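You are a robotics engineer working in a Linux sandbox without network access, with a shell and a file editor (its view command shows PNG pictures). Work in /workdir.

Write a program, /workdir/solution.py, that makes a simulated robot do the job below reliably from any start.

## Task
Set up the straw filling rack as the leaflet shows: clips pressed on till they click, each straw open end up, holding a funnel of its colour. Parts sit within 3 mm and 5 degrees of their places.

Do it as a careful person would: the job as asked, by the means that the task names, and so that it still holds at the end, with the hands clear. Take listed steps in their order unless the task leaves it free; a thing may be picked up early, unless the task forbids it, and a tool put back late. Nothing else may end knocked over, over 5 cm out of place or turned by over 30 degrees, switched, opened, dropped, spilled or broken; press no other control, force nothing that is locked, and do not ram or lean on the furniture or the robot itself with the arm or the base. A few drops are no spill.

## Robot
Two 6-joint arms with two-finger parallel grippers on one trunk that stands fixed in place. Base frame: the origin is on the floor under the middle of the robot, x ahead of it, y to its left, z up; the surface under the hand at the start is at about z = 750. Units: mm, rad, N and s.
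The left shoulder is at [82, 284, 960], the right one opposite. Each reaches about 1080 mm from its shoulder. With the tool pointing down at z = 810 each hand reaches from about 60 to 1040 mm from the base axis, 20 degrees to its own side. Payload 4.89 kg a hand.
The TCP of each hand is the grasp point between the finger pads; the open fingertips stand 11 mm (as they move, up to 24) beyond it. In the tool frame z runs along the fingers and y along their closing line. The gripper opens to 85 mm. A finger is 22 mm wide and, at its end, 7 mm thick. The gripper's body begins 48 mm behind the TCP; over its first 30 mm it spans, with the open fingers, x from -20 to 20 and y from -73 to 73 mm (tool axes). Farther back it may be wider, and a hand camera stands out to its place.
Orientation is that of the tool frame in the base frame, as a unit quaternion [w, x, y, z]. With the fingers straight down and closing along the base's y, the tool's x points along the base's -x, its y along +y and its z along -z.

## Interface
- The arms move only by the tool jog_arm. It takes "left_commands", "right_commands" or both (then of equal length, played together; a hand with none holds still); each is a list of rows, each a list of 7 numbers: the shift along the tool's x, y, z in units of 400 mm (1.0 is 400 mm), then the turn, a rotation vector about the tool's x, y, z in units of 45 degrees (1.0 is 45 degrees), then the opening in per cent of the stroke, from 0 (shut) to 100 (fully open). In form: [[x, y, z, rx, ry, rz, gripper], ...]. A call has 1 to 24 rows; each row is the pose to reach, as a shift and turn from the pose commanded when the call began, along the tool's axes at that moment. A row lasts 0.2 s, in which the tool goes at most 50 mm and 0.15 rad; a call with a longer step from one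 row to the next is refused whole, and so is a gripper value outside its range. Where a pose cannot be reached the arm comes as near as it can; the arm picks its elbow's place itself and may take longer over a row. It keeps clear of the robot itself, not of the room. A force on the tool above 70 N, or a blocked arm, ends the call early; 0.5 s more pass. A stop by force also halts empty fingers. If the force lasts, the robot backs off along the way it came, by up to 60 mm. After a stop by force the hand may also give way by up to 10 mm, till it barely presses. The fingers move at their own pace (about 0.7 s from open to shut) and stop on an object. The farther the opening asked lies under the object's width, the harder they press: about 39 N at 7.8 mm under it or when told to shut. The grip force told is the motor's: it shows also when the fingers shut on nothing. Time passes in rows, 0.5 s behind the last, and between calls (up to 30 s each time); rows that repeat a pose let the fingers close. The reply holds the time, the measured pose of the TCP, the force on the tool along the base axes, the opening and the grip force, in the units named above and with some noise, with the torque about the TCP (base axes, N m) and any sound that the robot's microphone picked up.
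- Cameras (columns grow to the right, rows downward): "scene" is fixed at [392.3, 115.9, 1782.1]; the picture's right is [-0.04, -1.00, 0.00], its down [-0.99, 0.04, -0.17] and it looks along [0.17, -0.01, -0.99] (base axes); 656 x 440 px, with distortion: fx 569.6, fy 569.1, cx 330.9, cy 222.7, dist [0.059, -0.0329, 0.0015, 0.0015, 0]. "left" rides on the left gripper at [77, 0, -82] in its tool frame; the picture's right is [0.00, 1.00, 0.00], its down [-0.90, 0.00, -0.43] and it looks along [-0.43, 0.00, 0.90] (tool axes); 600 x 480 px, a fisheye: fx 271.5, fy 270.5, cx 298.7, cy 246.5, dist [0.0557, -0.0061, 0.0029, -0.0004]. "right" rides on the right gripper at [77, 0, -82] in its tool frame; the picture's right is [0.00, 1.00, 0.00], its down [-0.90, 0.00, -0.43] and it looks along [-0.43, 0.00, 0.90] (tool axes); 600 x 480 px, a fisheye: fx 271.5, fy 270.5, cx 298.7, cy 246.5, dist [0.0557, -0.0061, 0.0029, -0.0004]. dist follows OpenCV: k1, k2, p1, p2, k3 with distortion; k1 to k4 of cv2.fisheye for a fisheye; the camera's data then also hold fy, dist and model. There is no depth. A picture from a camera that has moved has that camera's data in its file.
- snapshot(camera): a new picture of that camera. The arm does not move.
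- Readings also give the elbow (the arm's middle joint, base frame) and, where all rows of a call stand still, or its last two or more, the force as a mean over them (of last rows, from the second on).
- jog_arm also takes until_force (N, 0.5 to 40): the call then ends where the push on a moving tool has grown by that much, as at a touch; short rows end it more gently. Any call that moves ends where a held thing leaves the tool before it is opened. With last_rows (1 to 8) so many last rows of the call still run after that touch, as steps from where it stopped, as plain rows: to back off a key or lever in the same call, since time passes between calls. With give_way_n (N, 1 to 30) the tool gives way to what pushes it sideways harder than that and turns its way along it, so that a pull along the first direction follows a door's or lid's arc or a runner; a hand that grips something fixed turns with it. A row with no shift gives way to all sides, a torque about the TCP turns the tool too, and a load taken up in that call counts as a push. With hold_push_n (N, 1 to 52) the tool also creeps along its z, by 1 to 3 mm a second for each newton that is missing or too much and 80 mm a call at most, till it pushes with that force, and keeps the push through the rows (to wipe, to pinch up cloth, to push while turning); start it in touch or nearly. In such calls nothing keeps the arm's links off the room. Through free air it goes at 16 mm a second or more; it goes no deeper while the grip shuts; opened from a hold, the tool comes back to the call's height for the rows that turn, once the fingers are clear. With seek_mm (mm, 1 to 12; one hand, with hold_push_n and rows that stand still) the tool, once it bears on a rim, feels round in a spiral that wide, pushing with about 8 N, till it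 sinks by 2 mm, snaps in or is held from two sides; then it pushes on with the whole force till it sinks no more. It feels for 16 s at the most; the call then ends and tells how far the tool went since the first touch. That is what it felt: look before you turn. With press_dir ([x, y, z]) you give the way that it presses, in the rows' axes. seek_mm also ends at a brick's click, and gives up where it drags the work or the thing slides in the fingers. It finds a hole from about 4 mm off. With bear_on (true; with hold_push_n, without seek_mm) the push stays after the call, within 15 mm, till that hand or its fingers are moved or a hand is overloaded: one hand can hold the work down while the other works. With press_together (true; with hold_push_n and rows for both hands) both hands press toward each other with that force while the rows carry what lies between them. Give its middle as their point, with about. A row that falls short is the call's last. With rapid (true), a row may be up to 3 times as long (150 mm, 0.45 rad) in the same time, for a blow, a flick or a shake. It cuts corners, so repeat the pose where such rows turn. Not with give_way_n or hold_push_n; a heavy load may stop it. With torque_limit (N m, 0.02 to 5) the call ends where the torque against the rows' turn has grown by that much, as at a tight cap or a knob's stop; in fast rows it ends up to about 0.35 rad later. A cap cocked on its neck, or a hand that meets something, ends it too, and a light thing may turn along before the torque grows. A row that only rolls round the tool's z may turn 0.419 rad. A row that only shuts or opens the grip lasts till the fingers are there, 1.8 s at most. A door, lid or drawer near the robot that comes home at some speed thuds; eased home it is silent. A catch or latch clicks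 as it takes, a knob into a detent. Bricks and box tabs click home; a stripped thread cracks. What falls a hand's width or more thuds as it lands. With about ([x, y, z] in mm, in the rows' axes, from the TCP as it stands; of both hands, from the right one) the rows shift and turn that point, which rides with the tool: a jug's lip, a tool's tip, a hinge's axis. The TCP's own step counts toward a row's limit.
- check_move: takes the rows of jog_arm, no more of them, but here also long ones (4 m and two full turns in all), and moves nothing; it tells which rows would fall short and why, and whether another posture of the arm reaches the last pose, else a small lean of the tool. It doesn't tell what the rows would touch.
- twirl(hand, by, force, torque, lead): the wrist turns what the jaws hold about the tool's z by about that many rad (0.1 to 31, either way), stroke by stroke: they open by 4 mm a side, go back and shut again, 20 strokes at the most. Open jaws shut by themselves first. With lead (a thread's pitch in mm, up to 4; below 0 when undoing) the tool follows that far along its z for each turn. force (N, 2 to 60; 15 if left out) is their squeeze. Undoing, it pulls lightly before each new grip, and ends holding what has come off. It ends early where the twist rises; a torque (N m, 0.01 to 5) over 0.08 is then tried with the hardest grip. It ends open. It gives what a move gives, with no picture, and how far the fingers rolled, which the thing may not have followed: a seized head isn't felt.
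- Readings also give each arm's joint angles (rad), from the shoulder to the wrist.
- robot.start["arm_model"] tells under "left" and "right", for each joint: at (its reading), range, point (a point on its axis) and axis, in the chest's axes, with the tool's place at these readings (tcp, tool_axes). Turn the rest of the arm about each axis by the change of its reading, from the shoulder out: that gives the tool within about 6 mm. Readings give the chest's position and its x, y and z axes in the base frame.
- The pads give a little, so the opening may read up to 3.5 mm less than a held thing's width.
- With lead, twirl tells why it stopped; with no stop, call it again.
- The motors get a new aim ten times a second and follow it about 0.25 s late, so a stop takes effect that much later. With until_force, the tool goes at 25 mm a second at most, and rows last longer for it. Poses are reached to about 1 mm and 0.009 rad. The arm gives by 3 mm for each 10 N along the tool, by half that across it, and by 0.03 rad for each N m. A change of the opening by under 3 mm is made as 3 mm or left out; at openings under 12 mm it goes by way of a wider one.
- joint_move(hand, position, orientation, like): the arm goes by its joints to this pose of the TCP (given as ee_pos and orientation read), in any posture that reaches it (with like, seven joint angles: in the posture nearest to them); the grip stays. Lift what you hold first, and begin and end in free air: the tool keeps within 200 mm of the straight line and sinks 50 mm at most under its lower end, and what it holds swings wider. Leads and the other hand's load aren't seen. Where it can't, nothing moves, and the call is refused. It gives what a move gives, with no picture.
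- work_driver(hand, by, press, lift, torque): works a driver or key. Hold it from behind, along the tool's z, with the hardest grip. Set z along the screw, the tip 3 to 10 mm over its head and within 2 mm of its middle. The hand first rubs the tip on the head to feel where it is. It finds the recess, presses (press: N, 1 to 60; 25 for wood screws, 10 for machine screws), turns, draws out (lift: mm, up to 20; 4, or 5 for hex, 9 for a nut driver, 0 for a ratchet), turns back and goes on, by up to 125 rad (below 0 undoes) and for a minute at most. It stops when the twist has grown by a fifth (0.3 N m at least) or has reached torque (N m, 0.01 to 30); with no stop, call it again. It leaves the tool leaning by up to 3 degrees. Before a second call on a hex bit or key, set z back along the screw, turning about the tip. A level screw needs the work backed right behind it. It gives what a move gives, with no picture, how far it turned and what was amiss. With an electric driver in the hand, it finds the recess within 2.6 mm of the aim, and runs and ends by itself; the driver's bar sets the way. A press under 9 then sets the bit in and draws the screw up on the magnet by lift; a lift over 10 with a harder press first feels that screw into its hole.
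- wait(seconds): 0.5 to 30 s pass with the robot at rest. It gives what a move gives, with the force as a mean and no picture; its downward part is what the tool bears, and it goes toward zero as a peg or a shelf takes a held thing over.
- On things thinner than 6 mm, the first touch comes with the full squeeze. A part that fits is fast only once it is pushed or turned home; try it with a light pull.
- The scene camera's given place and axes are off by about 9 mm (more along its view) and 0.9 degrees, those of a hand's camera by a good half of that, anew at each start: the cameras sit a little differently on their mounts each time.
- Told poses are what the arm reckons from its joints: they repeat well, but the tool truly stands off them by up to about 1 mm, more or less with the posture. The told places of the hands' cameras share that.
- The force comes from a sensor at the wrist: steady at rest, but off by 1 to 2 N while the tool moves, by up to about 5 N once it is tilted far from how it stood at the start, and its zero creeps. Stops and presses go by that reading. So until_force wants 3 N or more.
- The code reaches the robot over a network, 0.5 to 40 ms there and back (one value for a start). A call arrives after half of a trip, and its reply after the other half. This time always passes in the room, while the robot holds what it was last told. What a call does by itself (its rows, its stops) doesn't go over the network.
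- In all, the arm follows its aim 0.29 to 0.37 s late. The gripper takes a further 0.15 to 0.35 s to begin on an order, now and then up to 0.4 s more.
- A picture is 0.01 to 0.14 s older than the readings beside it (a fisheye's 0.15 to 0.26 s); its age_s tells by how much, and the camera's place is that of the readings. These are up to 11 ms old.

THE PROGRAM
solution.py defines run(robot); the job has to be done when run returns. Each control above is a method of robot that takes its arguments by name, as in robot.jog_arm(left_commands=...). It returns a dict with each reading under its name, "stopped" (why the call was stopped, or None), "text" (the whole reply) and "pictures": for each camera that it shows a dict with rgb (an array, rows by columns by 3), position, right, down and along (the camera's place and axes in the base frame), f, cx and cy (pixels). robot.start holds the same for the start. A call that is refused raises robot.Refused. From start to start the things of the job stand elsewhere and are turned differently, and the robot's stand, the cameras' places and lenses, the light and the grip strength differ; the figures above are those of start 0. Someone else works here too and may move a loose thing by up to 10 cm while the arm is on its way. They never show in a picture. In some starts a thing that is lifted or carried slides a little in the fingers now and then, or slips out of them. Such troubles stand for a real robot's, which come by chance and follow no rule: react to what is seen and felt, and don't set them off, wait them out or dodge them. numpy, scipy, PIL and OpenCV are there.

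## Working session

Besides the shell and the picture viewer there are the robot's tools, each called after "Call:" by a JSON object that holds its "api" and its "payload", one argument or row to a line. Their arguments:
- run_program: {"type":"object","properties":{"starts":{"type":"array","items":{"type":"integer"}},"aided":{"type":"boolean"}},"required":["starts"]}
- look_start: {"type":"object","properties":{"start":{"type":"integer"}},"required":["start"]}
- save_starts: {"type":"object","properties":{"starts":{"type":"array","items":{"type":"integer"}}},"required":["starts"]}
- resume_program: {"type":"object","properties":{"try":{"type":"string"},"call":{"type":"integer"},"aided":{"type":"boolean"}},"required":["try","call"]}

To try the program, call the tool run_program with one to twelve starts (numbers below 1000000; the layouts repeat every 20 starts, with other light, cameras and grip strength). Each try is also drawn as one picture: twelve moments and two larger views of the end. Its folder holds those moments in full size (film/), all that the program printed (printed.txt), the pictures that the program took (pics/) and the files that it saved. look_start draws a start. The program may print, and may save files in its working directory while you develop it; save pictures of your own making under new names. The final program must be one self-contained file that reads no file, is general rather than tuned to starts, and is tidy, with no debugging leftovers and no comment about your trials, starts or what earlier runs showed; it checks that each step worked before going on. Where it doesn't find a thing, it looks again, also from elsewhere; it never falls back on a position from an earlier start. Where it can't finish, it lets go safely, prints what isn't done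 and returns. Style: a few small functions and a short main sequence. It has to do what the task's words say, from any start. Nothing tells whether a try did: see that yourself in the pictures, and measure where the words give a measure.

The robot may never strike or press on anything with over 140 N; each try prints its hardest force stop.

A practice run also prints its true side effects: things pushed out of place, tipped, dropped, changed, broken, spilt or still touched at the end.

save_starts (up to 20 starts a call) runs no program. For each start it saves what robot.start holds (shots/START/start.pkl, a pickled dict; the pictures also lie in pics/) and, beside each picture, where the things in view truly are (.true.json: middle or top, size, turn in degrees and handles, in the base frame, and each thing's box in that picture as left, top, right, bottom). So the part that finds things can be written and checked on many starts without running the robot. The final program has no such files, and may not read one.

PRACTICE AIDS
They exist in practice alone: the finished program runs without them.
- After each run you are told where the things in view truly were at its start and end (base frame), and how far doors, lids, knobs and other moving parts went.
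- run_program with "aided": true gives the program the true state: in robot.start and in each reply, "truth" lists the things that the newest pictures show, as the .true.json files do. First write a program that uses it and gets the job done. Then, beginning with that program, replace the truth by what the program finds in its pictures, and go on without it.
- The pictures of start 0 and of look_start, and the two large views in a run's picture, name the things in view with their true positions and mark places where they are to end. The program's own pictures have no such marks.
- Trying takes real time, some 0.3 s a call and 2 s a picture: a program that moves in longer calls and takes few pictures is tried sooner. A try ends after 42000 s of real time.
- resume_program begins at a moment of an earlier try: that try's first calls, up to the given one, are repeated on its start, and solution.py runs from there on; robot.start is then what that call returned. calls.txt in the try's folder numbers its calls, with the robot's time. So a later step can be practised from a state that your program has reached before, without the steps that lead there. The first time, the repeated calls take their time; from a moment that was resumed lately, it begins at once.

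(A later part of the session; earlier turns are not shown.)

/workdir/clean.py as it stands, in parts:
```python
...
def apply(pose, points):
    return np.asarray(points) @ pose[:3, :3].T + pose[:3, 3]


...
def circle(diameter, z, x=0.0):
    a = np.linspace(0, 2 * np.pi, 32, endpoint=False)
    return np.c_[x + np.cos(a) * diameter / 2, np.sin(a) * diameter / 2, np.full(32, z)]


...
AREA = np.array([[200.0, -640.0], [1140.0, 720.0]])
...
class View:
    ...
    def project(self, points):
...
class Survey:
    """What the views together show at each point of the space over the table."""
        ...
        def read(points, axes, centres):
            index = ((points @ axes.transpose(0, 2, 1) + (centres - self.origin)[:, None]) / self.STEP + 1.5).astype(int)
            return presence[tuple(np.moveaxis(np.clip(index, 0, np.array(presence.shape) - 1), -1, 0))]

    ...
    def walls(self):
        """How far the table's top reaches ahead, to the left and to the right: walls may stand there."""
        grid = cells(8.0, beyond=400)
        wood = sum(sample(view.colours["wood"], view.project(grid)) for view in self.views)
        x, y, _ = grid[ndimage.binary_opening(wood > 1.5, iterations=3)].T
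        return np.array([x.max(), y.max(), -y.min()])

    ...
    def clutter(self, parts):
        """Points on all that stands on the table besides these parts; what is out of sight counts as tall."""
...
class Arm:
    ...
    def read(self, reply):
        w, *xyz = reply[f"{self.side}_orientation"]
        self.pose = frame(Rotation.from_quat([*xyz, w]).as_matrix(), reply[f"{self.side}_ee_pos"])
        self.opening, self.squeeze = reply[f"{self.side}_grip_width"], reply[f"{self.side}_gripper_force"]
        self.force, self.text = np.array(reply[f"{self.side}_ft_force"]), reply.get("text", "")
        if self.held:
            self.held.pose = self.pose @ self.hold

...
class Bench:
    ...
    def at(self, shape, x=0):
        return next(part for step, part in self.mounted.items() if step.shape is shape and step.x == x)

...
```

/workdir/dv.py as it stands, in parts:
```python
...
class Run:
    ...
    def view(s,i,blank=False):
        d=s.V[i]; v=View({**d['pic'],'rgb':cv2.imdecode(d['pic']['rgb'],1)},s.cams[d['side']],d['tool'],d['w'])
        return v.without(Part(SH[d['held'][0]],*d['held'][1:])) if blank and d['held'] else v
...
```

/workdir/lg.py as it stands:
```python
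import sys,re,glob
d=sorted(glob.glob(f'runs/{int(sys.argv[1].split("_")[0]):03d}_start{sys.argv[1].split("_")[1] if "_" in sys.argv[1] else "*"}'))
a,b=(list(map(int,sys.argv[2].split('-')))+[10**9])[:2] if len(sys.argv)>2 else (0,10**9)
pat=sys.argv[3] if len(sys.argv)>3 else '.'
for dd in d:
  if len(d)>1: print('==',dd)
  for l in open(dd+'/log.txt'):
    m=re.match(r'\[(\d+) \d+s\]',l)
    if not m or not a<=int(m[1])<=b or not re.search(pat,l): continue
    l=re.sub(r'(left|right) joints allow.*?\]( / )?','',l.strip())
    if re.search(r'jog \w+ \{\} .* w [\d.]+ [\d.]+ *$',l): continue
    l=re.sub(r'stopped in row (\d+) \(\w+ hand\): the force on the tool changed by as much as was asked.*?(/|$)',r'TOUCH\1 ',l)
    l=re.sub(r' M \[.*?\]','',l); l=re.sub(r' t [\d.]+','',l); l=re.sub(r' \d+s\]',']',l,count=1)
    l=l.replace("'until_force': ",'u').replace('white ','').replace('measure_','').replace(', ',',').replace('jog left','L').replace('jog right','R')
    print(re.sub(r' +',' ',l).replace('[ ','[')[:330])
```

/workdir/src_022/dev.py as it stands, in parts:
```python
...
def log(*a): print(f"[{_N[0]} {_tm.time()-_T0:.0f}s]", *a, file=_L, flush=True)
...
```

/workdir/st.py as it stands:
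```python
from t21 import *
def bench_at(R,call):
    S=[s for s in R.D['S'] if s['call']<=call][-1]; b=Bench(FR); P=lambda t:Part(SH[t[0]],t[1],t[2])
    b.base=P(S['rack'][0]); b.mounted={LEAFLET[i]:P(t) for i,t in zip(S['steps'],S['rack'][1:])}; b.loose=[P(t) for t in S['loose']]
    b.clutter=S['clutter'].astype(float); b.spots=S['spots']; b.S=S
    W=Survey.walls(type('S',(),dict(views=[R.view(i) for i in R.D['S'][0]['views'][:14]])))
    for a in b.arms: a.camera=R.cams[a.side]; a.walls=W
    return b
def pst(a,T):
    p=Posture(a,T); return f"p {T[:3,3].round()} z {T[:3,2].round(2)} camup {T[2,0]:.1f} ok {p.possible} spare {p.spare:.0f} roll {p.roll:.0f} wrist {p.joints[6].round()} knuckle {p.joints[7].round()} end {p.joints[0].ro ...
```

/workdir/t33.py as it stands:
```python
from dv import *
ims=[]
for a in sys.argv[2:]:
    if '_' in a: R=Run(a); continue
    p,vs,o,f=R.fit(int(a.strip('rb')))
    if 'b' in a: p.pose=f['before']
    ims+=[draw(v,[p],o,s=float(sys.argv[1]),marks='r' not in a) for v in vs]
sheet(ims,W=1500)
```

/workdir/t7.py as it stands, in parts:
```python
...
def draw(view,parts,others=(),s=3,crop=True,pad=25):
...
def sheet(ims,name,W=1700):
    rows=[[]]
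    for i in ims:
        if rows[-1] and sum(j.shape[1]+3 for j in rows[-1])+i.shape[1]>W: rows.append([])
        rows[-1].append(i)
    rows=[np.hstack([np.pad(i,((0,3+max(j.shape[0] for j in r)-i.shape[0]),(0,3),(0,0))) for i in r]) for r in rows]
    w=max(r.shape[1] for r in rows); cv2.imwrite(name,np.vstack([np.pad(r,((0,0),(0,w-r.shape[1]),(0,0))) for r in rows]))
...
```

Call:
{"api": "run_program", "payload": {
  "starts": [40,38,63,49,59],
  "aided": true
}}

```text
start 40: the program ran to its end; ended at 2259 s after 816 calls; force stops 0; side effects: none; picture: runs/023_start40/film.png
truly, at the start (base frame, mm): filling rack base middle [550.0, 127.0, 767.0], turned -88.0 degrees; well bar middle [644.0, 107.0, 773.0], turned -87.0 degrees; guide plate middle [735.0, 97.0, 768.0], turned -83.0 degrees; white upright middle [697.0, 368.0, 820.0], turned -127.0 degrees; white upright middle [667.0, 328.0, 820.0], turned -127.0 degrees; red straw middle [538.0, 357.0, 832.0], turned -90.0 degrees; red funnel middle [425.0, 122.0, 772.0], turned -91.0 degrees; red straw middle [494.0, 397.0, 832.0], turned -90.0 degrees; red funnel middle [668.0, -103.0, 772.0], turned -171.0 degrees; yellow straw middle [495.0, 317.0, 832.0], turned -90.0 degrees; yellow funnel middle [831.0, -201.0, 772.0], turned -17.0 degrees; yellow straw middle [538.0, 397.0, 832.0], turned -90.0 degrees; yellow funnel middle [739.0, -105.0, 772.0], turned -55.0 degrees; green straw middle [494.0, 357.0, 832.0], turned -90.0 degrees; green funnel middle [711.0, -170.0, 772.0], turned 50.0 degrees; green straw middle [539.0, 317.0, 832.0], turned -90.0 degrees
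truly, at the end (base frame, mm): filling rack base middle [550.0, 127.0, 767.0], turned -88.0 degrees; well bar middle [549.0, 127.0, 781.0], turned -88.0 degrees; white upright middle [463.0, 481.0, 780.0], turned -122.0 degrees; white upright middle [545.0, 259.0, 819.0], turned -88.0 degrees; red straw middle [538.0, 357.0, 832.0], turned -90.0 degrees; red funnel middle [425.0, 122.0, 772.0], turned -91.0 degrees; red straw middle [494.0, 397.0, 832.0], turned -90.0 degrees; red funnel middle [620.0, -113.0, 761.0], turned -1.0 degrees; yellow straw middle [495.0, 317.0, 832.0], turned -90.0 degrees; yellow funnel middle [831.0, -201.0, 772.0], turned -17.0 degrees; yellow straw middle [538.0, 397.0, 832.0], turned -90.0 degrees; yellow funnel middle [666.0, -127.0, 772.0], turned -59.0 degrees; green straw middle [494.0, 357.0, 832.0], turned -90.0 degrees; green funnel middle [704.0, -188.0, 761.0], turned 152.0 degrees; green straw middle [539.0, 317.0, 832.0], turned -90.0 degrees; green funnel middle [428.0, -214.0, 772.0], turned -17.0 degrees
the blue well bar slipped out of the fingers
the white upright slipped out of the fingers
the white upright is not where it was
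the white upright is not where it was
the rack is not where it was
the rack is not where it was
the rack is not where it was
the rack is not where it was
the rack is not where it was
the rack is not where it was
the rack is not where it was
the rack is not where it was
the rack is not where it was
the rack is not where it was
the rack is not where it was
the rack is not where it was
the rack is not where it was
Not in place: white upright, white guide plate, blue clip, blue clip, red straw, red straw, yellow straw, yellow straw, green straw, green straw, red funnel, red funnel, yellow funnel, yellow funnel, green funnel, green funnel

start 38: the program ran to its end; ended at 2908 s after 977 calls; force stops 0; side effects: none; picture: runs/023_start38/film.png
truly, at the start (base frame, mm): filling rack base middle [625.0, -3.0, 767.0], turned -91.0 degrees; well bar middle [778.0, -32.0, 773.0], turned -91.0 degrees; guide plate middle [834.0, 48.0, 768.0], turned -89.0 degrees; white upright middle [780.0, 295.0, 820.0], turned -75.0 degrees; white upright middle [792.0, 247.0, 820.0], turned -75.0 degrees; red straw middle [538.0, 299.0, 832.0], turned -118.0 degrees; red funnel middle [564.0, -264.0, 772.0], turned -169.0 degrees; red straw middle [518.0, 355.0, 832.0], turned -118.0 degrees; red funnel middle [517.0, -134.0, 772.0], turned 108.0 degrees; yellow straw middle [480.0, 285.0, 832.0], turned -118.0 degrees; yellow funnel middle [802.0, -234.0, 772.0], turned -2.0 degrees; yellow straw middle [557.0, 335.0, 832.0], turned -118.0 degrees; yellow funnel middle [624.0, -414.0, 772.0], turned -92.0 degrees; green straw middle [499.0, 320.0, 832.0], turned -118.0 degrees; green funnel middle [741.0, -190.0, 772.0], turned 104.0 degrees; green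 straw middle [519.0, 264.0, 832.0], turned -118.0 degrees
truly, at the end (base frame, mm): filling rack base middle [625.0, -3.0, 767.0], turned -91.0 degrees; well bar middle [625.0, -3.0, 781.0], turned -91.0 degrees; guide plate middle [834.0, 48.0, 768.0], turned -87.0 degrees; white upright middle [681.0, 461.0, 754.0], turned 135.0 degrees; white upright middle [627.0, 129.0, 819.0], turned -91.0 degrees; red straw middle [538.0, 299.0, 832.0], turned -118.0 degrees; red funnel middle [564.0, -264.0, 772.0], turned -169.0 degrees; red straw middle [518.0, 355.0, 832.0], turned -118.0 degrees; red funnel middle [517.0, -134.0, 772.0], turned 108.0 degrees; yellow straw middle [480.0, 285.0, 832.0], turned -118.0 degrees; yellow funnel middle [802.0, -234.0, 772.0], turned -2.0 degrees; yellow straw middle [557.0, 335.0, 832.0], turned -118.0 degrees; yellow funnel middle [624.0, -414.0, 772.0], turned -92.0 degrees; green straw middle [499.0, 320.0, 832.0], turned -118.0 degrees; green funnel middle [741.0, -190.0, 772.0], turned 104.0 degrees; green straw middle [519.0, 264.0, 832.0], turned -118.0 degrees
the white upright slipped out of the fingers
the white upright had to be laid down for a better grip
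the white upright had to be laid down for a better grip
the white upright had to be laid down for a better grip
the fingers missed the white upright
the white upright had to be laid down for a better grip
the white upright had to be laid down for a better grip
the white upright had to be laid down for a better grip
the fingers missed the white upright
the white upright had to be laid down for a better grip
the white upright had to be laid down for a better grip
the white upright had to be laid down for a better grip
the white upright had to be laid down for a better grip
the white upright had to be laid down for a better grip
the white upright had to be laid down for a better grip
Not in place: white upright, white guide plate, blue clip, blue clip, red straw, red straw, yellow straw, yellow straw, green straw, green straw, red funnel, red funnel, yellow funnel, yellow funnel, green funnel, green funnel

start 63: the program ran to its end; ended at 2801 s after 924 calls; force stops 0; side effects: none; picture: runs/023_start63/film.png
truly, at the start (base frame, mm): filling rack base middle [616.0, -29.0, 767.0], turned -91.0 degrees; well bar middle [715.0, -17.0, 773.0], turned -88.0 degrees; guide plate middle [793.0, -15.0, 768.0], turned -88.0 degrees; white upright middle [772.0, 275.0, 820.0], turned -115.0 degrees; white upright middle [751.0, 230.0, 820.0], turned -115.0 degrees; red straw middle [624.0, 236.0, 832.0], turned -56.0 degrees; red funnel middle [753.0, -282.0, 772.0], turned 37.0 degrees; red straw middle [566.0, 244.0, 832.0], turned -56.0 degrees; red funnel middle [737.0, -413.0, 772.0], turned -134.0 degrees; yellow straw middle [611.0, 178.0, 832.0], turned -56.0 degrees; yellow funnel middle [773.0, -209.0, 772.0], turned 73.0 degrees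; yellow straw middle [602.0, 269.0, 832.0], turned -56.0 degrees; yellow funnel middle [686.0, -312.0, 772.0], turned -157.0 degrees; green straw middle [588.0, 211.0, 832.0], turned -56.0 degrees; green funnel middle [500.0, -251.0, 772.0], turned 138.0 degrees; green straw middle [647.0, 203.0, 832.0], turned -56.0 degrees
truly, at the end (base frame, mm): filling rack base middle [615.0, -29.0, 767.0], turned -91.0 degrees; well bar middle [660.0, 439.0, 766.0], turned -180.0 degrees; guide plate middle [793.0, -15.0, 768.0], turned -88.0 degrees; white upright middle [772.0, 275.0, 820.0], turned -115.0 degrees; white upright middle [751.0, 230.0, 820.0], turned -115.0 degrees; red straw middle [624.0, 236.0, 832.0], turned -56.0 degrees; red funnel middle [753.0, -282.0, 772.0], turned 37.0 degrees; red straw middle [566.0, 244.0, 832.0], turned -56.0 degrees; red funnel middle [737.0, -413.0, 772.0], turned -134.0 degrees; yellow straw middle [611.0, 178.0, 832.0], turned -56.0 degrees; yellow funnel middle [773.0, -209.0, 772.0], turned 73.0 degrees; yellow straw middle [602.0, 269.0, 832.0], turned -56.0 degrees; yellow funnel middle [705.0, -311.0, 761.0], turned 102.0 degrees; green straw middle [588.0, 211.0, 832.0], turned -56.0 degrees; green funnel middle [500.0, -251.0, 772.0], turned 138.0 degrees; green straw middle [647.0, 203.0, 832.0], turned -56.0 degrees
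the blue well bar slipped out of the fingers
the fingers cannot get at the blue well bar
the fingers cannot get at the blue well bar
the fingers cannot get at the blue well bar
the fingers cannot get at the blue well bar
the blue well bar had to be pushed into the open
the blue well bar had to be pushed into the open
the fingers cannot get at the blue well bar
the fingers cannot get at the blue well bar
the fingers cannot get at the blue well bar
the fingers cannot get at the blue well bar
the fingers cannot get at the blue well bar
the blue well bar had to be pushed into the open
the blue well bar had to be laid down for a better grip
the left arm was stopped on its way
Not in place: blue well bar, white upright, white upright, white guide plate, blue clip, blue clip, red straw, red straw, yellow straw, yellow straw, green straw, green straw, red funnel, red funnel, yellow funnel, yellow funnel, green funnel, green funnel

start 49: the program ran to its end; ended at 3582 s after 1599 calls; force stops 0; side effects: none; picture: runs/023_start49/film.png
truly, at the start (base frame, mm): filling rack base middle [462.0, -5.0, 767.0], turned -2.0 degrees; well bar middle [663.0, 12.0, 773.0], turned -92.0 degrees; guide plate middle [741.0, 9.0, 768.0], turned -92.0 degrees; white upright middle [723.0, 271.0, 820.0], turned -59.0 degrees; white upright middle [749.0, 228.0, 820.0], turned -59.0 degrees; red straw middle [555.0, 250.0, 832.0], turned -52.0 degrees; red funnel middle [848.0, -257.0, 772.0], turned -44.0 degrees; red straw middle [496.0, 255.0, 832.0], turned -52.0 degrees; red funnel middle [560.0, -119.0, 772.0], turned 72.0 degrees; yellow straw middle [545.0, 192.0, 832.0], turned -52.0 degrees; yellow funnel middle [487.0, -138.0, 772.0],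 turned -177.0 degrees; yellow straw middle [531.0, 282.0, 832.0], turned -52.0 degrees; yellow funnel middle [747.0, -309.0, 772.0], turned -136.0 degrees; green straw middle [521.0, 223.0, 832.0], turned -52.0 degrees; green funnel middle [513.0, -308.0, 772.0], turned -76.0 degrees; green straw middle [580.0, 219.0, 832.0], turned -52.0 degrees
truly, at the end (base frame, mm): filling rack base middle [462.0, -5.0, 767.0], turned -2.0 degrees; well bar middle [461.0, -5.0, 781.0], turned 178.0 degrees; guide plate middle [462.0, -5.0, 866.0], turned -3.0 degrees; white upright middle [593.0, -10.0, 819.0], turned -2.0 degrees; white upright middle [330.0, 1.0, 819.0], turned -2.0 degrees; red straw middle [405.0, -3.0, 851.0], turned -88.0 degrees; red funnel middle [405.0, -2.0, 930.0], turned -51.0 degrees; red straw middle [367.0, 0.0, 851.0], turned -67.0 degrees; red funnel middle [367.0, 0.0, 930.0], turned 84.0 degrees; yellow straw middle [481.0, -6.0, 851.0], turned -129.0 degrees; yellow funnel middle [443.0, -5.0, 930.0], turned -146.0 degrees; yellow straw middle [443.0, -4.0, 851.0], turned -131.0 degrees; yellow funnel middle [481.0, -7.0, 930.0], turned -123.0 degrees; green straw middle [556.0, -9.0, 851.0], turned 156.0 degrees; green funnel middle [518.0, -7.0, 930.0], turned -74.0 degrees; green straw middle [518.0, -8.0, 851.0], turned -109.0 degrees
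the white guide plate slipped out of the fingers
the blue clip slipped out of the fingers
the blue clip had to be laid down for a better grip
the red straw slipped out of the fingers
the green straw slipped out of the fingers
the green straw slipped out of the fingers
the green straw had to be laid down for a better grip
the red funnel does not go into its place
the right arm fell short of its aim
The rack is set up.

start 59: the program ran to its end; ended at 2336 s after 1037 calls; force stops 0; side effects: none; picture: runs/023_start59/film.png
truly, at the start (base frame, mm): filling rack base middle [586.0, 70.0, 767.0], turned 78.0 degrees; well bar middle [818.0, 73.0, 773.0], turned -89.0 degrees; guide plate middle [896.0, 75.0, 768.0], turned -89.0 degrees; white upright middle [825.0, 347.0, 820.0], turned -87.0 degrees; white upright middle [827.0, 298.0, 820.0], turned -87.0 degrees; red straw middle [680.0, 378.0, 832.0], turned -57.0 degrees; red funnel middle [944.0, -162.0, 772.0], turned -157.0 degrees; red straw middle [621.0, 388.0, 832.0], turned -57.0 degrees; red funnel middle [777.0, -303.0, 772.0], turned -16.0 degrees; yellow straw middle [664.0, 320.0, 832.0], turned -57.0 degrees; yellow funnel middle [800.0, -206.0, 772.0], turned 1.0 degrees; yellow straw middle [658.0, 411.0, 832.0], turned -57.0 degrees; yellow funnel middle [801.0, -83.0, 772.0], turned 4.0 degrees; green straw middle [643.0, 354.0, 832.0], turned -57.0 degrees; green funnel middle [885.0, -273.0, 772.0], turned -92.0 degrees; green straw middle [701.0, 344.0, 832.0], turned -57.0 degrees
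truly, at the end (base frame, mm): filling rack base middle [586.0, 70.0, 767.0], turned 78.0 degrees; well bar middle [585.0, 70.0, 781.0], turned -102.0 degrees; guide plate middle [586.0, 70.0, 866.0], turned -102.0 degrees; white upright middle [558.0, -59.0, 819.0], turned -102.0 degrees; white upright middle [613.0, 200.0, 819.0], turned 78.0 degrees; red straw middle [598.0, 126.0, 851.0], turned -87.0 degrees; red funnel middle [605.0, 163.0, 930.0], turned -109.0 degrees; red straw middle [605.0, 163.0, 851.0], turned -143.0 degrees; red funnel middle [598.0, 126.0, 930.0], turned 128.0 degrees; yellow straw middle [581.0, 51.0, 851.0], turned -179.0 degrees; yellow funnel middle [589.0, 88.0, 930.0], turned 25.0 degrees; yellow straw middle [589.0, 88.0, 851.0], turned -175.0 degrees; yellow funnel middle [581.0, 51.0, 930.0], turned 37.0 degrees; green straw middle [574.0, 14.0, 851.0], turned 150.0 degrees; green funnel middle [574.0, 13.0, 930.0], turned 19.0 degrees; green straw middle [566.0, -24.0, 851.0], turned -169.0 degrees
the red funnel has been moved
the red funnel had to be pushed into the open
the green funnel slipped out of the fingers
the green funnel slipped out of the fingers
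the green funnel had to be laid down for a better grip
The rack is set up.
```

```bash
cd /workdir && python3 lg.py 23_40 0-900 'track_base|STOCK (white|blue w)|PLAN|MISH' | cut -c1-175 | head -70
```

```text
[51] fit#2 track_base [20,18,16,21,14,17,19] 0.99 base [548.87 127.3 760.93] yaw -88.27 tilt 0.05 d [0.09 0.07 -0.06 0. 0. 0. ]
[51] STOCK guide plate [734.77 97.03 767.74] yaw -82.94 tilt 0.54 1.0
[51] STOCK blue well bar [642.92 106.89 773.05] yaw 93.16 tilt 1.01 0.94
[51] STOCK upright [666.61 328.65 820.04] yaw -126.81 tilt 0.23 0.92
[51] STOCK upright [696.73 368.62 819.95] yaw -126.50 tilt 0.45 0.85
[75] fit#252 track_base [30,31,32,33] 0.99 base [549.39 127.15 761.01] yaw -88.28 tilt 0.00 d [0.52 -0.16 0.08 0. 0. -0.01]
[75] PLAN left blue well bar [643.05 106.65 772.69] yaw 93.24 tilt 0.03 cost 2.54 w 32 tip [0. 0. 3.] lean 0 tilts [0,0]
[88] MISHAP the blue well bar slipped out of the fingers
[127] fit#257 track_base [43,39,38,44,46,45,42] 0.99 base [548.83 127.22 760.65] yaw -88.30 tilt 0.00 d [-0.56 0.07 -0.36 0. 0. -0.02]
[127] STOCK guide plate [734.48 96.95 767.62] yaw 97.05 tilt 0.23 1.0
[127] STOCK blue well bar [641.59 107.01 772.68] yaw -86.85 tilt 0.40 0.94
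[127] STOCK upright [666.61 328.39 819.67] yaw 53.30 tilt 0.15 0.93
[127] STOCK upright [696.55 368.34 819.68] yaw -126.99 tilt 0.15 0.88
[135] fit#450 track_base [52,53,54,55] 0.95 base [548.96 127.18 761.28] yaw -88.25 tilt 0.00 d [0.13 -0.04 0.63 0. 0. 0.05]
[161] fit#454 track_base [64,65,66,67] 0.99 base [549.31 127.38 761.3 ] yaw -88.29 tilt 0.00 d [0.34 0.2 0.02 -0. 0. -0.04]
[161] PLAN left blue well bar [642.04 107.17 773.13] yaw -86.84 tilt 0.01 cost 2.58 w 32 tip [0. 0. 3.] lean 0 tilts [0,0]
[191] fit#460 track_base [73,74,75,76] 0.98 base [549.38 127.27 761.11] yaw -88.21 tilt 0.00 d [0.07 -0.11 -0.19 -0. 0. 0.08]
[196] fit#462 track_base [77,78] 0.99 base [548.83 127.18 760.93] yaw -88.30 tilt 0.00 d [-0.55 -0.09 -0.18 0. 0. -0.09]
[196] PLAN left upright [696.55 368.34 819.68] yaw -126.99 tilt 0.15 cost 1.41 w 60 tip [2. 0. 84.] lean -12 tilts [12,12]
[210] MISHAP the upright slipped out of the fingers
[246] fit#467 track_base [88,83,87,86,91,89,84] 0.99 base [548.77 127.53 760.79] yaw -88.28 tilt 0.00 d [-0.05 0.35 -0.14 0. 0. 0.02]
[246] STOCK guide plate [734.69 97.15 767.25] yaw 97.10 tilt 0.53 1.0
[246] STOCK upright [666.46 328.66 819.7 ] yaw 53.15 tilt 0.30 0.91
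[246] STOCK upright [613.06 -593.09 813.23] yaw 179.73 tilt 25.74 0.75
[250] fit#780 track_base [97,98] 0.97 base [548.92 127.16 761.28] yaw -88.30 tilt 0.00 d [0.15 -0.37 0.48 0. 0. -0.02]
[257] fit#782 track_base [99,100] 0.96 base [548.84 127.09 760.86] yaw -88.36 tilt 0.00 d [-0.08 -0.07 -0.42 0. 0. -0.06]
[257] PLAN left upright [666.46 328.66 819.7 ] yaw 53.15 tilt 0.30 cost 0.93 w 60 tip [0. 0. 84.] lean 0 tilts [0,0]
[285] fit#788 track_base [106,107] 1.00 base [548.78 127.31 760.33] yaw -88.33 tilt 0.00 d [-0.06 0.23 -0.53 0. 0. 0.03]
[291] fit#790 track_base [108,109] 0.92 base [549.07 127.22 761.52] yaw -88.26 tilt 0.00 d [0.29 -0.09 1.19 -0. 0. 0.07]
[291] PLAN right upright [613.06 -593.09 813.23] yaw 179.73 tilt 25.74 cost 2.54 w 60 tip [-2. 0. 84.] lean 12 tilts [19,12]
[296] MISHAP the upright is not where it was
[330] fit#792 track_base [124,119,125,123,120,122,113] 0.99 base [548.9 127.23 760.24] yaw -88.29 tilt 0.00 d [-0.17 0. -1.28 -0. 0. -0.03]
[330] STOCK guide plate [734.72 97.04 766.99] yaw -82.95 tilt 0.66 1.0
[330] STOCK upright [849.62 324.91 802.37] yaw -93.22 tilt 158.00 0.64
[334] fit#1140 track_base [126,127] 0.99 base [549.07 127.31 760.85] yaw -88.31 tilt 0.00 d [0.16 0.08 0.62 0. 0. -0.02]
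[334] PLAN left upright [849.62 324.91 802.37] yaw -93.22 tilt 158.00 cost 20.29 w 60 tip [5. 0. 87.] lean 132 tilts [53,42]
[339] MISHAP the upright is not where it was
[370] fit#1143 track_base [135,131,130,136,138,137,142] 0.50 base [548.64 127.27 760.93] yaw -88.29 tilt 0.00 d [-0.43 -0.04 0.08 0. -0. 0.01]
[370] STOCK guide plate [732.55 -127.5 776.41] yaw 16.36 tilt 150.83 0.92
[370] STOCK upright [569.64 8.42 780.41] yaw 19.43 tilt 78.84 0.58
[374] fit#1787 track_base [144,145] 0.39 base [601.52 -37.76 835.67] yaw -73.94 tilt 0.00 d [-3.55 -7.21 -0.4 0. -0. 0.2 ]
[374] MISHAP the rack is not where it was
[406] fit#1788 track_base [154,147,151,158,153,146,150] 0.15 base [604.71 -26.51 832.46] yaw -72.37 tilt 0.00 d [-0.36 4.04 -3.6 0. -0. 1.77]
[406] STOCK guide plate [579.28 -40.5 806.55] yaw -73.95 tilt 8.19 0.96
[406] STOCK upright [462.39 481.69 780.46] yaw 57.81 tilt 90.06 0.75
[411] fit#2422 track_base [160,161] 0.27 base [602.41 -33.18 832.84] yaw -73.98 tilt 0.00 d [-2.29 -4.13 -1.08 -0. 0. -0.14]
[411] MISHAP the rack is not where it was
[444] fit#2423 track_base [170,167,163,162,164,165,166] 0.15 base [604.37 -23.42 828.76] yaw -73.07 tilt 0.00 d [-0.33 5.63 -5.16 0. -0. 0.76]
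[444] STOCK guide plate [580.55 -38.75 811.69] yaw 106.21 tilt 168.04 1.0
[444] STOCK upright [462.49 482.25 779.81] yaw 57.83 tilt 90.03 0.67
[449] fit#3070 track_base [176,177] 0.28 base [602.66 -33.29 834.31] yaw -73.98 tilt 0.00 d [-2.14 -3.89 -1.15 -0. 0. -0.44]
[449] MISHAP the rack is not where it was
[482] fit#3071 track_base [183,186,179,190,185,178,189] 0.16 base [603.3 -27.16 831.61] yaw -73.95 tilt 0.00 d [-1.51 2.24 -3.85 -0. -0. -0.41]
[482] STOCK guide plate [645.28 239.53 776.09] yaw -163.33 tilt 8.81 0.71
[482] STOCK upright [544.7 259.24 818.68] yaw 92.05 tilt 0.15 0.87
[486] fit#3471 track_base [192,193] 0.34 base [641.97 210.32 799.48] yaw -165.76 tilt 0.00 d [2.55 2. 0.73 -0. 0. -1.96]
[486] MISHAP the rack is not where it was
[519] fit#3472 track_base [199,196,197,198,195,202,194] 0.29 base [637.44 210.54 799.97] yaw -164.68 tilt 0.00 d [-1.99 2.22 1.23 0. 0. -0.89]
[519] STOCK guide plate [733.58 -126.77 784.53] yaw 16.30 tilt 165.47 0.99
[519] STOCK upright [744.37 -619.26 788.7 ] yaw 0.34 tilt 141.22 0.76
[523] fit#4134 track_base [208,209] 0.27 base [569.38 76.77 814.22] yaw -74.03 tilt 0.00 d [-3.75 -3.48 -3.42 0. -0. -0.09]
[523] MISHAP the rack is not where it was
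[555] fit#4135 track_base [222,218,217,221,210,211,223] 0.44 base [570.15 77.74 805.65] yaw -73.86 tilt 0.00 d [-2.98 -2.52 -11.99 0. -0. 0.08]
[555] STOCK guide plate [731.5 -134.29 766.7 ] yaw 16.16 tilt 39.04 0.89
[555] STOCK upright [792.85 -101.09 766.84] yaw 177.53 tilt 79.79 0.87
[560] fit#4533 track_base [224,225] 0.33 base [710.96 -107.65 798.48] yaw 16.96 tilt 0.00 d [3.92 -2.64 -1.36 0. -0. 0.77]
[560] MISHAP the rack is not where it was
[593] fit#4534 track_base [227,231,229,234,238,228,226] 0.24 base [707.76 -105.73 797.62] yaw 18.56 tilt 0.00 d [0.72 -0.72 -2.22 0. -0. 2.37]
[593] STOCK guide plate [766.5 -118.59 767.37] yaw 16.28 tilt 144.14 0.87
[593] STOCK upright [544.72 259.25 818.57] yaw -88.11 tilt 0.12 0.87
```

```bash
cd /workdir && python3 lg.py 23_38 100-1000 'STOCK white up|PLAN|MISH' | cut -c1-175 | head -50; python3 lg.py 23_63 0-1000 'STOCK blue w|PLAN|MISH|leant' | cut -c1-250 | head -40
```

```text
[124] PLAN left upright [790.91 245.82 819.24] yaw -74.89 tilt 0.59 cost 0.77 w 60 tip [0. 0. 84.] lean 0 tilts [1,0]
[163] PLAN left upright [779.25 294.43 819.19] yaw 104.92 tilt 0.05 cost 3.80 w 8 tip [0. 0. 96.] lean 0 tilts [0,0]
[176] MISHAP the upright slipped out of the fingers
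[214] STOCK upright [859.76 174.17 772.56] yaw -176.96 tilt 99.70 0.82
[218] PLAN left upright [859.76 174.17 772.56] yaw -176.96 tilt 99.70 cost 13.16 w 60 tip [8. 0. 17.] lean -108 tilts [16,16]
[237] MISHAP the upright had to be laid down for a better grip
[273] STOCK upright [679.91 462.06 752.93] yaw 62.81 tilt 90.10 0.78
[277] PLAN left upright [679.91 462.06 752.93] yaw 62.81 tilt 90.10 cost 12.76 w 60 tip [-4. 0. 92.] lean -84 tilts [6,6]
[295] MISHAP the upright had to be laid down for a better grip
[333] STOCK upright [680.55 459.77 753.05] yaw 68.19 tilt 90.29 0.8
[337] PLAN left upright [680.55 459.77 753.05] yaw 68.19 tilt 90.29 cost 13.51 w 60 tip [-4. 0. 93.] lean -72 tilts [18,18]
[355] MISHAP the upright had to be laid down for a better grip
[390] STOCK upright [679.87 460.13 752.77] yaw 54.61 tilt 90.09 0.82
[394] PLAN left upright [679.87 460.13 752.77] yaw 54.61 tilt 90.09 cost 13.16 w 60 tip [-4. 0. 92.] lean -96 tilts [6,6]
[406] MISHAP the fingers missed the upright
[441] STOCK upright [683.51 463.14 753.05] yaw 52.89 tilt 90.07 0.79
[445] PLAN left upright [683.51 463.14 753.05] yaw 52.89 tilt 90.07 cost 14.37 w 60 tip [0. 0. 15.] lean -84 tilts [6,6]
[463] MISHAP the upright had to be laid down for a better grip
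[497] STOCK upright [680.85 459.39 752.51] yaw 55.89 tilt 90.17 0.8
[501] PLAN left upright [680.85 459.39 752.51] yaw 55.89 tilt 90.17 cost 14.38 w 60 tip [-4. 0. 16.] lean -72 tilts [18,18]
[519] MISHAP the upright had to be laid down for a better grip
[553] STOCK upright [700.7 460.19 752.96] yaw 62.72 tilt 90.21 0.78
[557] PLAN left upright [700.7 460.19 752.96] yaw 62.72 tilt 90.21 cost 12.12 w 60 tip [0. 0. 15.] lean -84 tilts [6,6]
[575] MISHAP the upright had to be laid down for a better grip
[610] STOCK upright [680.26 460.04 752.95] yaw 64.60 tilt 90.18 0.83
[614] PLAN left upright [680.26 460.04 752.95] yaw 64.60 tilt 90.18 cost 13.56 w 60 tip [-4. 0. 53.] lean -84 tilts [6,6]
[626] MISHAP the fingers missed the upright
[664] STOCK upright [684.3 463.69 753.02] yaw 55.59 tilt 90.18 0.77
[668] PLAN left upright [684.3 463.69 753.02] yaw 55.59 tilt 90.18 cost 13.73 w 60 tip [-4. 0. 92.] lean -84 tilts [6,6]
[686] MISHAP the upright had to be laid down for a better grip
[721] STOCK upright [700.3 460.12 752.68] yaw 41.51 tilt 89.95 0.8
[725] PLAN left upright [700.3 460.12 752.68] yaw 41.51 tilt 89.95 cost 13.24 w 60 tip [-4. 0. 92.] lean -84 tilts [6,6]
[744] MISHAP the upright had to be laid down for a better grip
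[782] STOCK upright [700.64 459.35 752.84] yaw 49.30 tilt 90.05 0.8
[786] PLAN left upright [700.64 459.35 752.84] yaw 49.30 tilt 90.05 cost 13.46 w 60 tip [-4. 0. 93.] lean -72 tilts [18,18]
[804] MISHAP the upright had to be laid down for a better grip
[839] STOCK upright [680.55 460.22 753.11] yaw 75.09 tilt 90.28 0.83
[843] PLAN left upright [680.55 460.22 753.11] yaw 75.09 tilt 90.28 cost 13.22 w 60 tip [0. 0. 53.] lean -84 tilts [6,6]
[861] MISHAP the upright had to be laid down for a better grip
[896] STOCK upright [680.67 459.97 753.11] yaw 52.48 tilt 90.09 0.8
[900] PLAN left upright [680.67 459.97 753.11] yaw 52.48 tilt 90.09 cost 11.92 w 60 tip [0. 0. 53.] lean -84 tilts [6,6]
[918] MISHAP the upright had to be laid down for a better grip
[952] STOCK upright [681.36 459.13 753.09] yaw 48.90 tilt 90.04 0.83
[956] PLAN left upright [681.36 459.13 753.09] yaw 48.90 tilt 90.04 cost 11.74 w 60 tip [0. 0. 53.] lean -96 tilts [6,6]
[974] MISHAP the upright had to be laid down for a better grip
[974] MISHAP GIVEUP
[51] STOCK blue well bar [715.11 -17.39 772.78] yaw 91.89 tilt 0.85 0.93
[78] PLAN right blue well bar [715.31 -17.23 772.57] yaw 91.86 tilt 0.03 cost 3.69 w 32 tip [-105. 0. 3.] lean 0 tilts [0,0]
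[91] MISHAP the blue well bar slipped out of the fingers
[130] STOCK blue well bar [671.52 -16.23 769.59] yaw 89.08 tilt 83.48 0.85
[155] MISHAP the fingers cannot get at the blue well bar
[187] STOCK blue well bar [672.26 -15.87 766.22] yaw 88.56 tilt 87.97 0.86
[211] MISHAP the fingers cannot get at the blue well bar
[242] STOCK blue well bar [672.35 -15.83 767.47] yaw 88.60 tilt 85.35 0.84
[267] MISHAP the fingers cannot get at the blue well bar
[299] STOCK blue well bar [670.48 -15.93 766.95] yaw -91.28 tilt 85.37 0.8
[323] MISHAP the fingers cannot get at the blue well bar
[352] STOCK blue well bar [672.85 -15.94 767.85] yaw 88.83 tilt 83.16 0.84
[382] MISHAP the blue well bar had to be pushed into the open
[417] STOCK blue well bar [670.36 -76.13 766.18] yaw 88.69 tilt 89.11 0.81
[447] MISHAP the blue well bar had to be pushed into the open
[481] STOCK blue well bar [668.64 -143.13 765.7 ] yaw -90.98 tilt 89.90 0.83
[506] MISHAP the fingers cannot get at the blue well bar
[539] STOCK blue well bar [669.09 -142.76 766.13] yaw 88.86 tilt 88.70 0.78
[563] MISHAP the fingers cannot get at the blue well bar
[594] STOCK blue well bar [669. -142.78 765.65] yaw -91.23 tilt 91.25 0.8
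[618] MISHAP the fingers cannot get at the blue well bar
[651] STOCK blue well bar [669.1 -142.66 765.46] yaw -91.28 tilt 90.44 0.68
[675] MISHAP the fingers cannot get at the blue well bar
[710] STOCK blue well bar [668.87 -142.51 765.51] yaw -91.25 tilt 90.11 0.78
[735] MISHAP the fingers cannot get at the blue well bar
[766] STOCK blue well bar [668.69 -142.72 765.53] yaw -91.04 tilt 89.74 0.78
[796] MISHAP the blue well bar had to be pushed into the open
[830] STOCK blue well bar [667.29 -205.17 765.9 ] yaw 89.36 tilt 89.76 0.77
[854] PLAN left blue well bar [667.05 -204.68 766.34] yaw 89.31 tilt 90.50 cost 29.10 w 18 tip [0. -4. 9.] lean 180 tilts [1,0]
[872] MISHAP the blue well bar had to be laid down for a better grip
[908] STOCK blue well bar [660.15 439.26 766.09] yaw -179.72 tilt 89.52 0.99
[920] L {} [655.1,454.6,850.7] F [0.0,-1.5,-2.3] w 84.8 0.1 the left forearm leant on something,up to 19 N
[922] L {} [655.9,455.3,871.2] F [0.0,-0.6,-2.1] w 84.8 0.0 the left forearm leant on something,up to 29 N / stops so far: 1 / stopped in row 3 (left hand): the arm was blocked; the commanded pose is now the measured one
[922] MISHAP the left arm was stopped on its way
[922] MISHAP GIVEUP
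[923] L {} [360.2,429.7,1160.5] F [0.5,-0.6,-2.2] w 84.8 0.1 the left forearm leant on something,up to 10 N / stops so far: 1
```

```bash
cd /workdir && for d in runs/01[5-9]* runs/02*; do python3 - $d <<'E'
import sys,re,os
d=sys.argv[1]
if os.path.exists(d+'/log.txt'):
    L=open(d+'/log.txt').read().split('\n'); o=[]
    for i,l in enumerate(L):
        if 'MISHAP' in l and 'slipped' in l and 'INJECTED' not in L[i-1]: o.append(l.split()[0][1:]+':'+l.split('MISHAP the')[1].split('slipped')[0].strip())
    print(d[5:],o)
E
done; python3 - <<'E'
from st import *
R=Run('23_63'); b=bench_at(R,910); print(b.arms[0].walls)
for i,v in enumerate(R.V):
    if v['call']>912: print(v['call'],pst(b.arms[0],v['tool']))
E
python3 t33.py 1 23_40 1143
```

```text
015_start0 []
015_start1 []
016_start20 []
016_start22 ['228:blue clip']
016_start23 []
016_start24 []
017_start21 []
017_start24 []
017_start25 ['361:white guide plate', '1502:yellow straw', '1556:yellow straw']
019_start28 ['286:blue clip']
019_start30 ['575:red funnel', '875:green funnel']
019_start31 ['679:green funnel']
019_start34 []
020_start27 []
020_start32 []
020_start35 []
020_start36 []
020_start41 []
021_start42 []
021_start43 ['237:blue clip']
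021_start44 []
021_start45 ['511:green straw', '577:green straw']
021_start55 []
022_start29 []
022_start33 []
022_start37 []
022_start39 []
022_start46 []
023_start38 []
023_start40 []
023_start49 []
023_start59 []
023_start63 []
[1040.  600. 1040.]
914 p [ 648. -201.  868.] z [-0.  0. -1.] camup -0.0 ok True spare 47 roll -53 wrist [ 648. -202. 1110.] knuckle [ 569. -141. 1110.] end [ 651.  -35. 1110.]
916 p [618. -96. 868.] z [-0.  0. -1.] camup -0.0 ok True spare 141 roll -48 wrist [ 618.  -96. 1110.] knuckle [ 534.  -42. 1110.] end [ 606.   71. 1110.]
919 p [680. 324. 851.] z [-0.  0. -1.] camup 0.0 ok True spare 276 roll 4 wrist [ 681.  324. 1093.] knuckle [ 582.  318. 1094.] end [ 573.  452. 1094.]
921 p [655. 455. 851.] z [-0.01  0.   -1.  ] camup 0.0 ok False spare 307 roll 16 wrist [ 657.  455. 1093.] knuckle [ 561.  427. 1093.] end [ 523.  555. 1093.]
```

View /workdir/v/a.png

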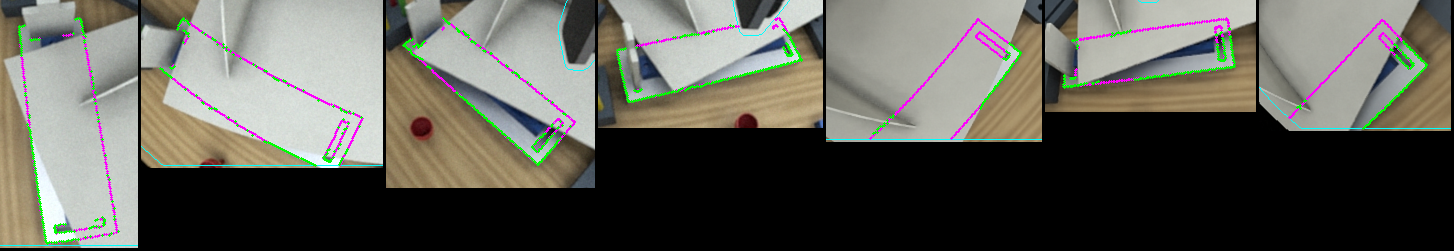

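```bash
cd /workdir && grep -E "^\[(33[4-9]|34[0-3]) " runs/023_start40/log.txt | grep -v "fit#" | cut -c1-260; python3 - <<'E'
from st import *
R=Run('23_40'); b=bench_at(R,335); print(b.arms[0].walls)
H=np.zeros((236,341)); idx=((b.clutter[:,:2]-AREA[0])/4+.5).astype(int); np.maximum.at(H,tuple(idx.T),b.clutter[:,2]-750)
im=cv2.applyColorMap(np.clip(H*.85,0,255).astype(np.uint8),cv2.COLORMAP_TURBO)
for p in b.parts:
    i=((apply(p.pose,p.shape.skin)[:,:2]-AREA[0])/4+.5).astype(int); im[tuple(i.T)]=255
ims=[cv2.resize(im[::-1,::-1],None,fx=1.4,fy=1.4,interpolation=0)]
for i,v in enumerate(R.V):
    if 333<v['call']<346: print(v['call'],pst(b.arms[0],v['tool'])); ims.append(draw(R.view(i),[],s=.7,crop=False,marks=False))
sheet(ims,W=1400)
E
```

```text
[334 1160s] PLACED white upright 132.0 [0. 0.] [0. 0. 0.]
[334 1195s] PLAN left white upright [849.62 324.91 802.37] yaw -93.22 tilt 158.00 cost 20.29 w 60 tip [ 5.  0. 87.] lean 132 tilts [53, 42]
[339 1217s] MISHAP the white upright is not where it was
[ 992.  752. 1040.]
334 p [591.  40. 917.] z [ 0.  0. -1.] camup -0.0 ok True spare 233 roll -4 wrist [ 590.   40. 1159.] knuckle [ 499.   80. 1159.] end [ 553.  202. 1159.]
337 p [826. 399. 879.] z [-0.29 -0.75 -0.6 ] camup -0.7 ok True spare 30 roll 118 wrist [ 896.  580. 1024.] knuckle [ 826.  555. 1090.] end [ 780.  681. 1090.]
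339 p [865. 347. 898.] z [-0.29 -0.75 -0.6 ] camup -0.7 ok False spare 0 roll 114 wrist [ 935.  528. 1043.] knuckle [ 860.  507. 1105.] end [ 824.  636. 1105.]
342 p [ 436.   28. 1055.] z [ 0. -0. -1.] camup -0.0 ok True spare 265 roll -78 wrist [ 434.   28. 1297.] knuckle [ 350.   81. 1296.] end [ 421.  194. 1296.]
344 p [ 755.   57. 1071.] z [ 0.  0. -1.] camup -0.0 ok True spare 48 roll -42 wrist [ 755.   57. 1313.] knuckle [ 659.   87. 1313.] end [ 700.  215. 1313.]
```

View /workdir/v/a.png

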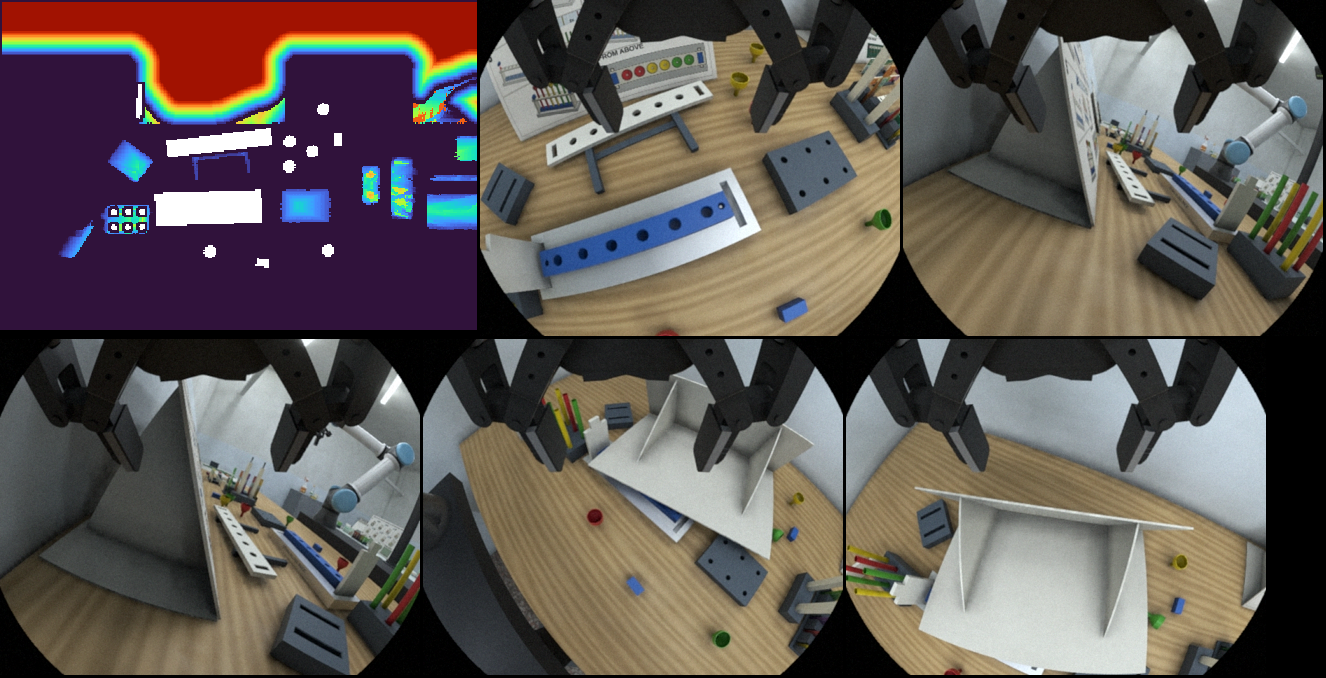

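```bash
cd /workdir && cat > t45.py <<'E'
from st import *
R=Run(sys.argv[1]); S=R.D['S'][0]; ims=[]
x0,y0,y1,dx,h=map(float,sys.argv[2:7])
C=np.array([(x0,y0,750),(x0,y1,750),(x0+dx,y1,750+h),(x0+dx,y0,750+h)])
for i in map(int,sys.argv[7:]):
    v=R.view(S['views'][i]); im=np.ascontiguousarray(v.rgb[...,::-1])
    for a,b in zip(C,np.roll(C,1,0)):
        for u in v.project(np.linspace(a,b,60)): cv2.circle(im,tuple(int(t) for t in u.round()),1,(255,0,255),-1)
    ims.append(im[::-1,::-1])
sheet(ims,W=1300)
E
python3 t45.py 23_40 800 -100 320 80 297 2 3 4 5
```

```text
(no output)
```

View /workdir/v/a.png

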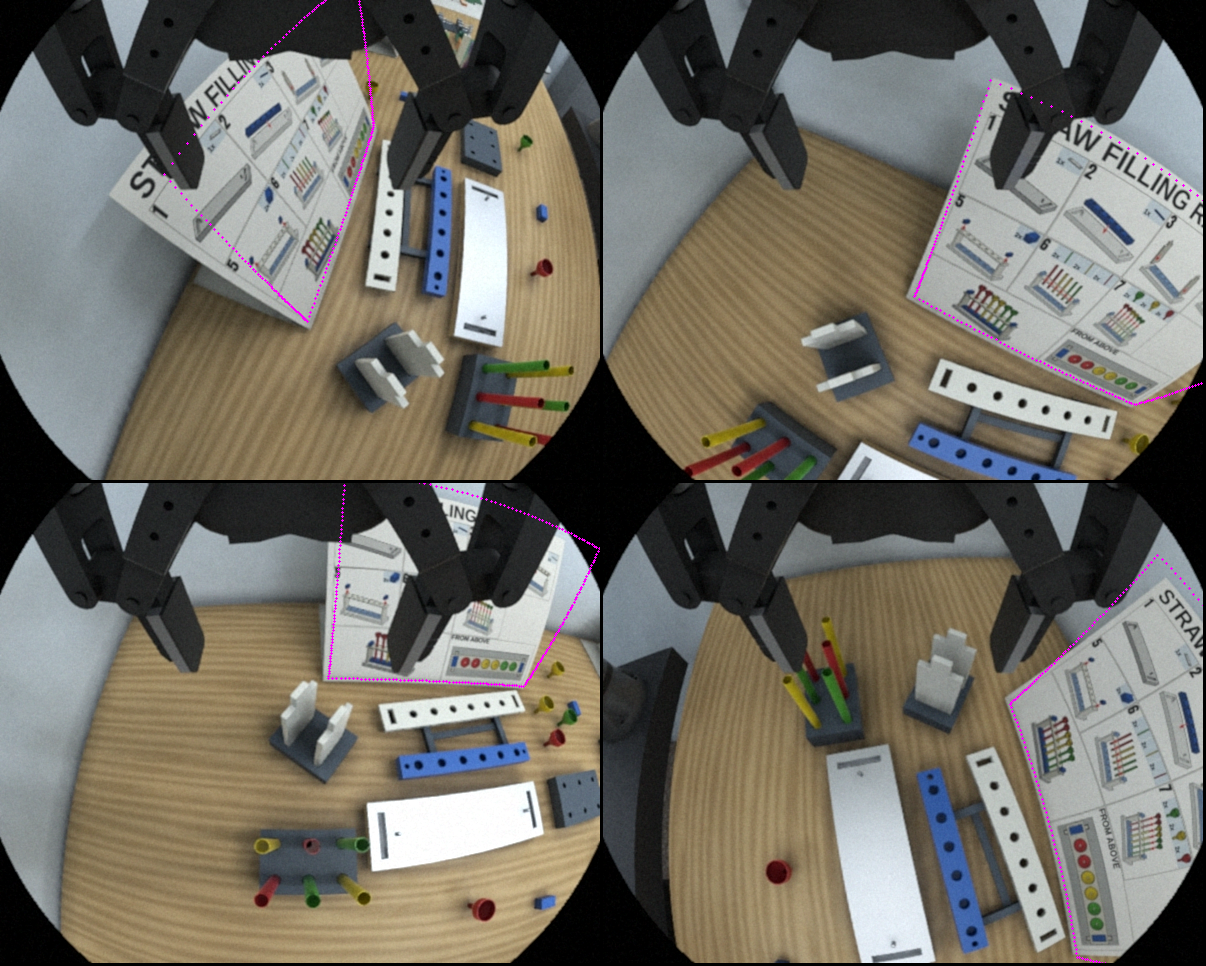

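```bash
cd /workdir && python3 - <<'E'
from st import *
from scipy.optimize import least_squares
R=Run('23_40'); S=R.D['S'][0]
for obs in ({2:(110,193),3:(394,79),5:(562,94)},{2:(309,328),3:(303,297),4:(323,197),5:(403,214)}):
    V={i:R.view(S['views'][i]) for i in obs}
    r=least_squares(lambda p:np.concatenate([V[i].project(p)-(np.array([599,479])-o) for i,o in obs.items()]),[880,320,900.]); print(r.x,r.fun)
ims=[]
for n,k in (('23_40',0),('23_40',3),('23_63',0),('23_63',5),('22_37',0),('22_37',2)):
    R=Run(n); sv=Survey([R.view(j) for j in R.D['S'][k]['views']])
    pickle.dump(dict(h=sv.heights,o=sv.in_the_open,w=sv.wood[...,0],s=sv.seen[...,0],walls=sv.walls(),white=sv.votes[...,0,0]),open(f'v/sv{n}_{k}.pkl','wb'))
    a=cv2.applyColorMap(np.clip(sv.heights*.85,0,255).astype(np.uint8),cv2.COLORMAP_TURBO); a[~sv.in_the_open]//=2
    b=(np.dstack([sv.votes[...,0,0],sv.wood[...,0],sv.wood[...,0]*0])/np.maximum(sv.seen[...,:1],1)*255).astype(np.uint8)
    ims+=[a[::-1,::-1],b[::-1,::-1]]; del sv
sheet(ims,W=1400)
E
```

```text
[ 942.58  328.09 1014.57] [-0.63  0.67  2.34  0.85 -1.38 -1.43]
[792.98 329.4  756.22] [-0.39 -0.41 -0.37  0.58 -0.06  0.64  0.72 -0.5 ]
```

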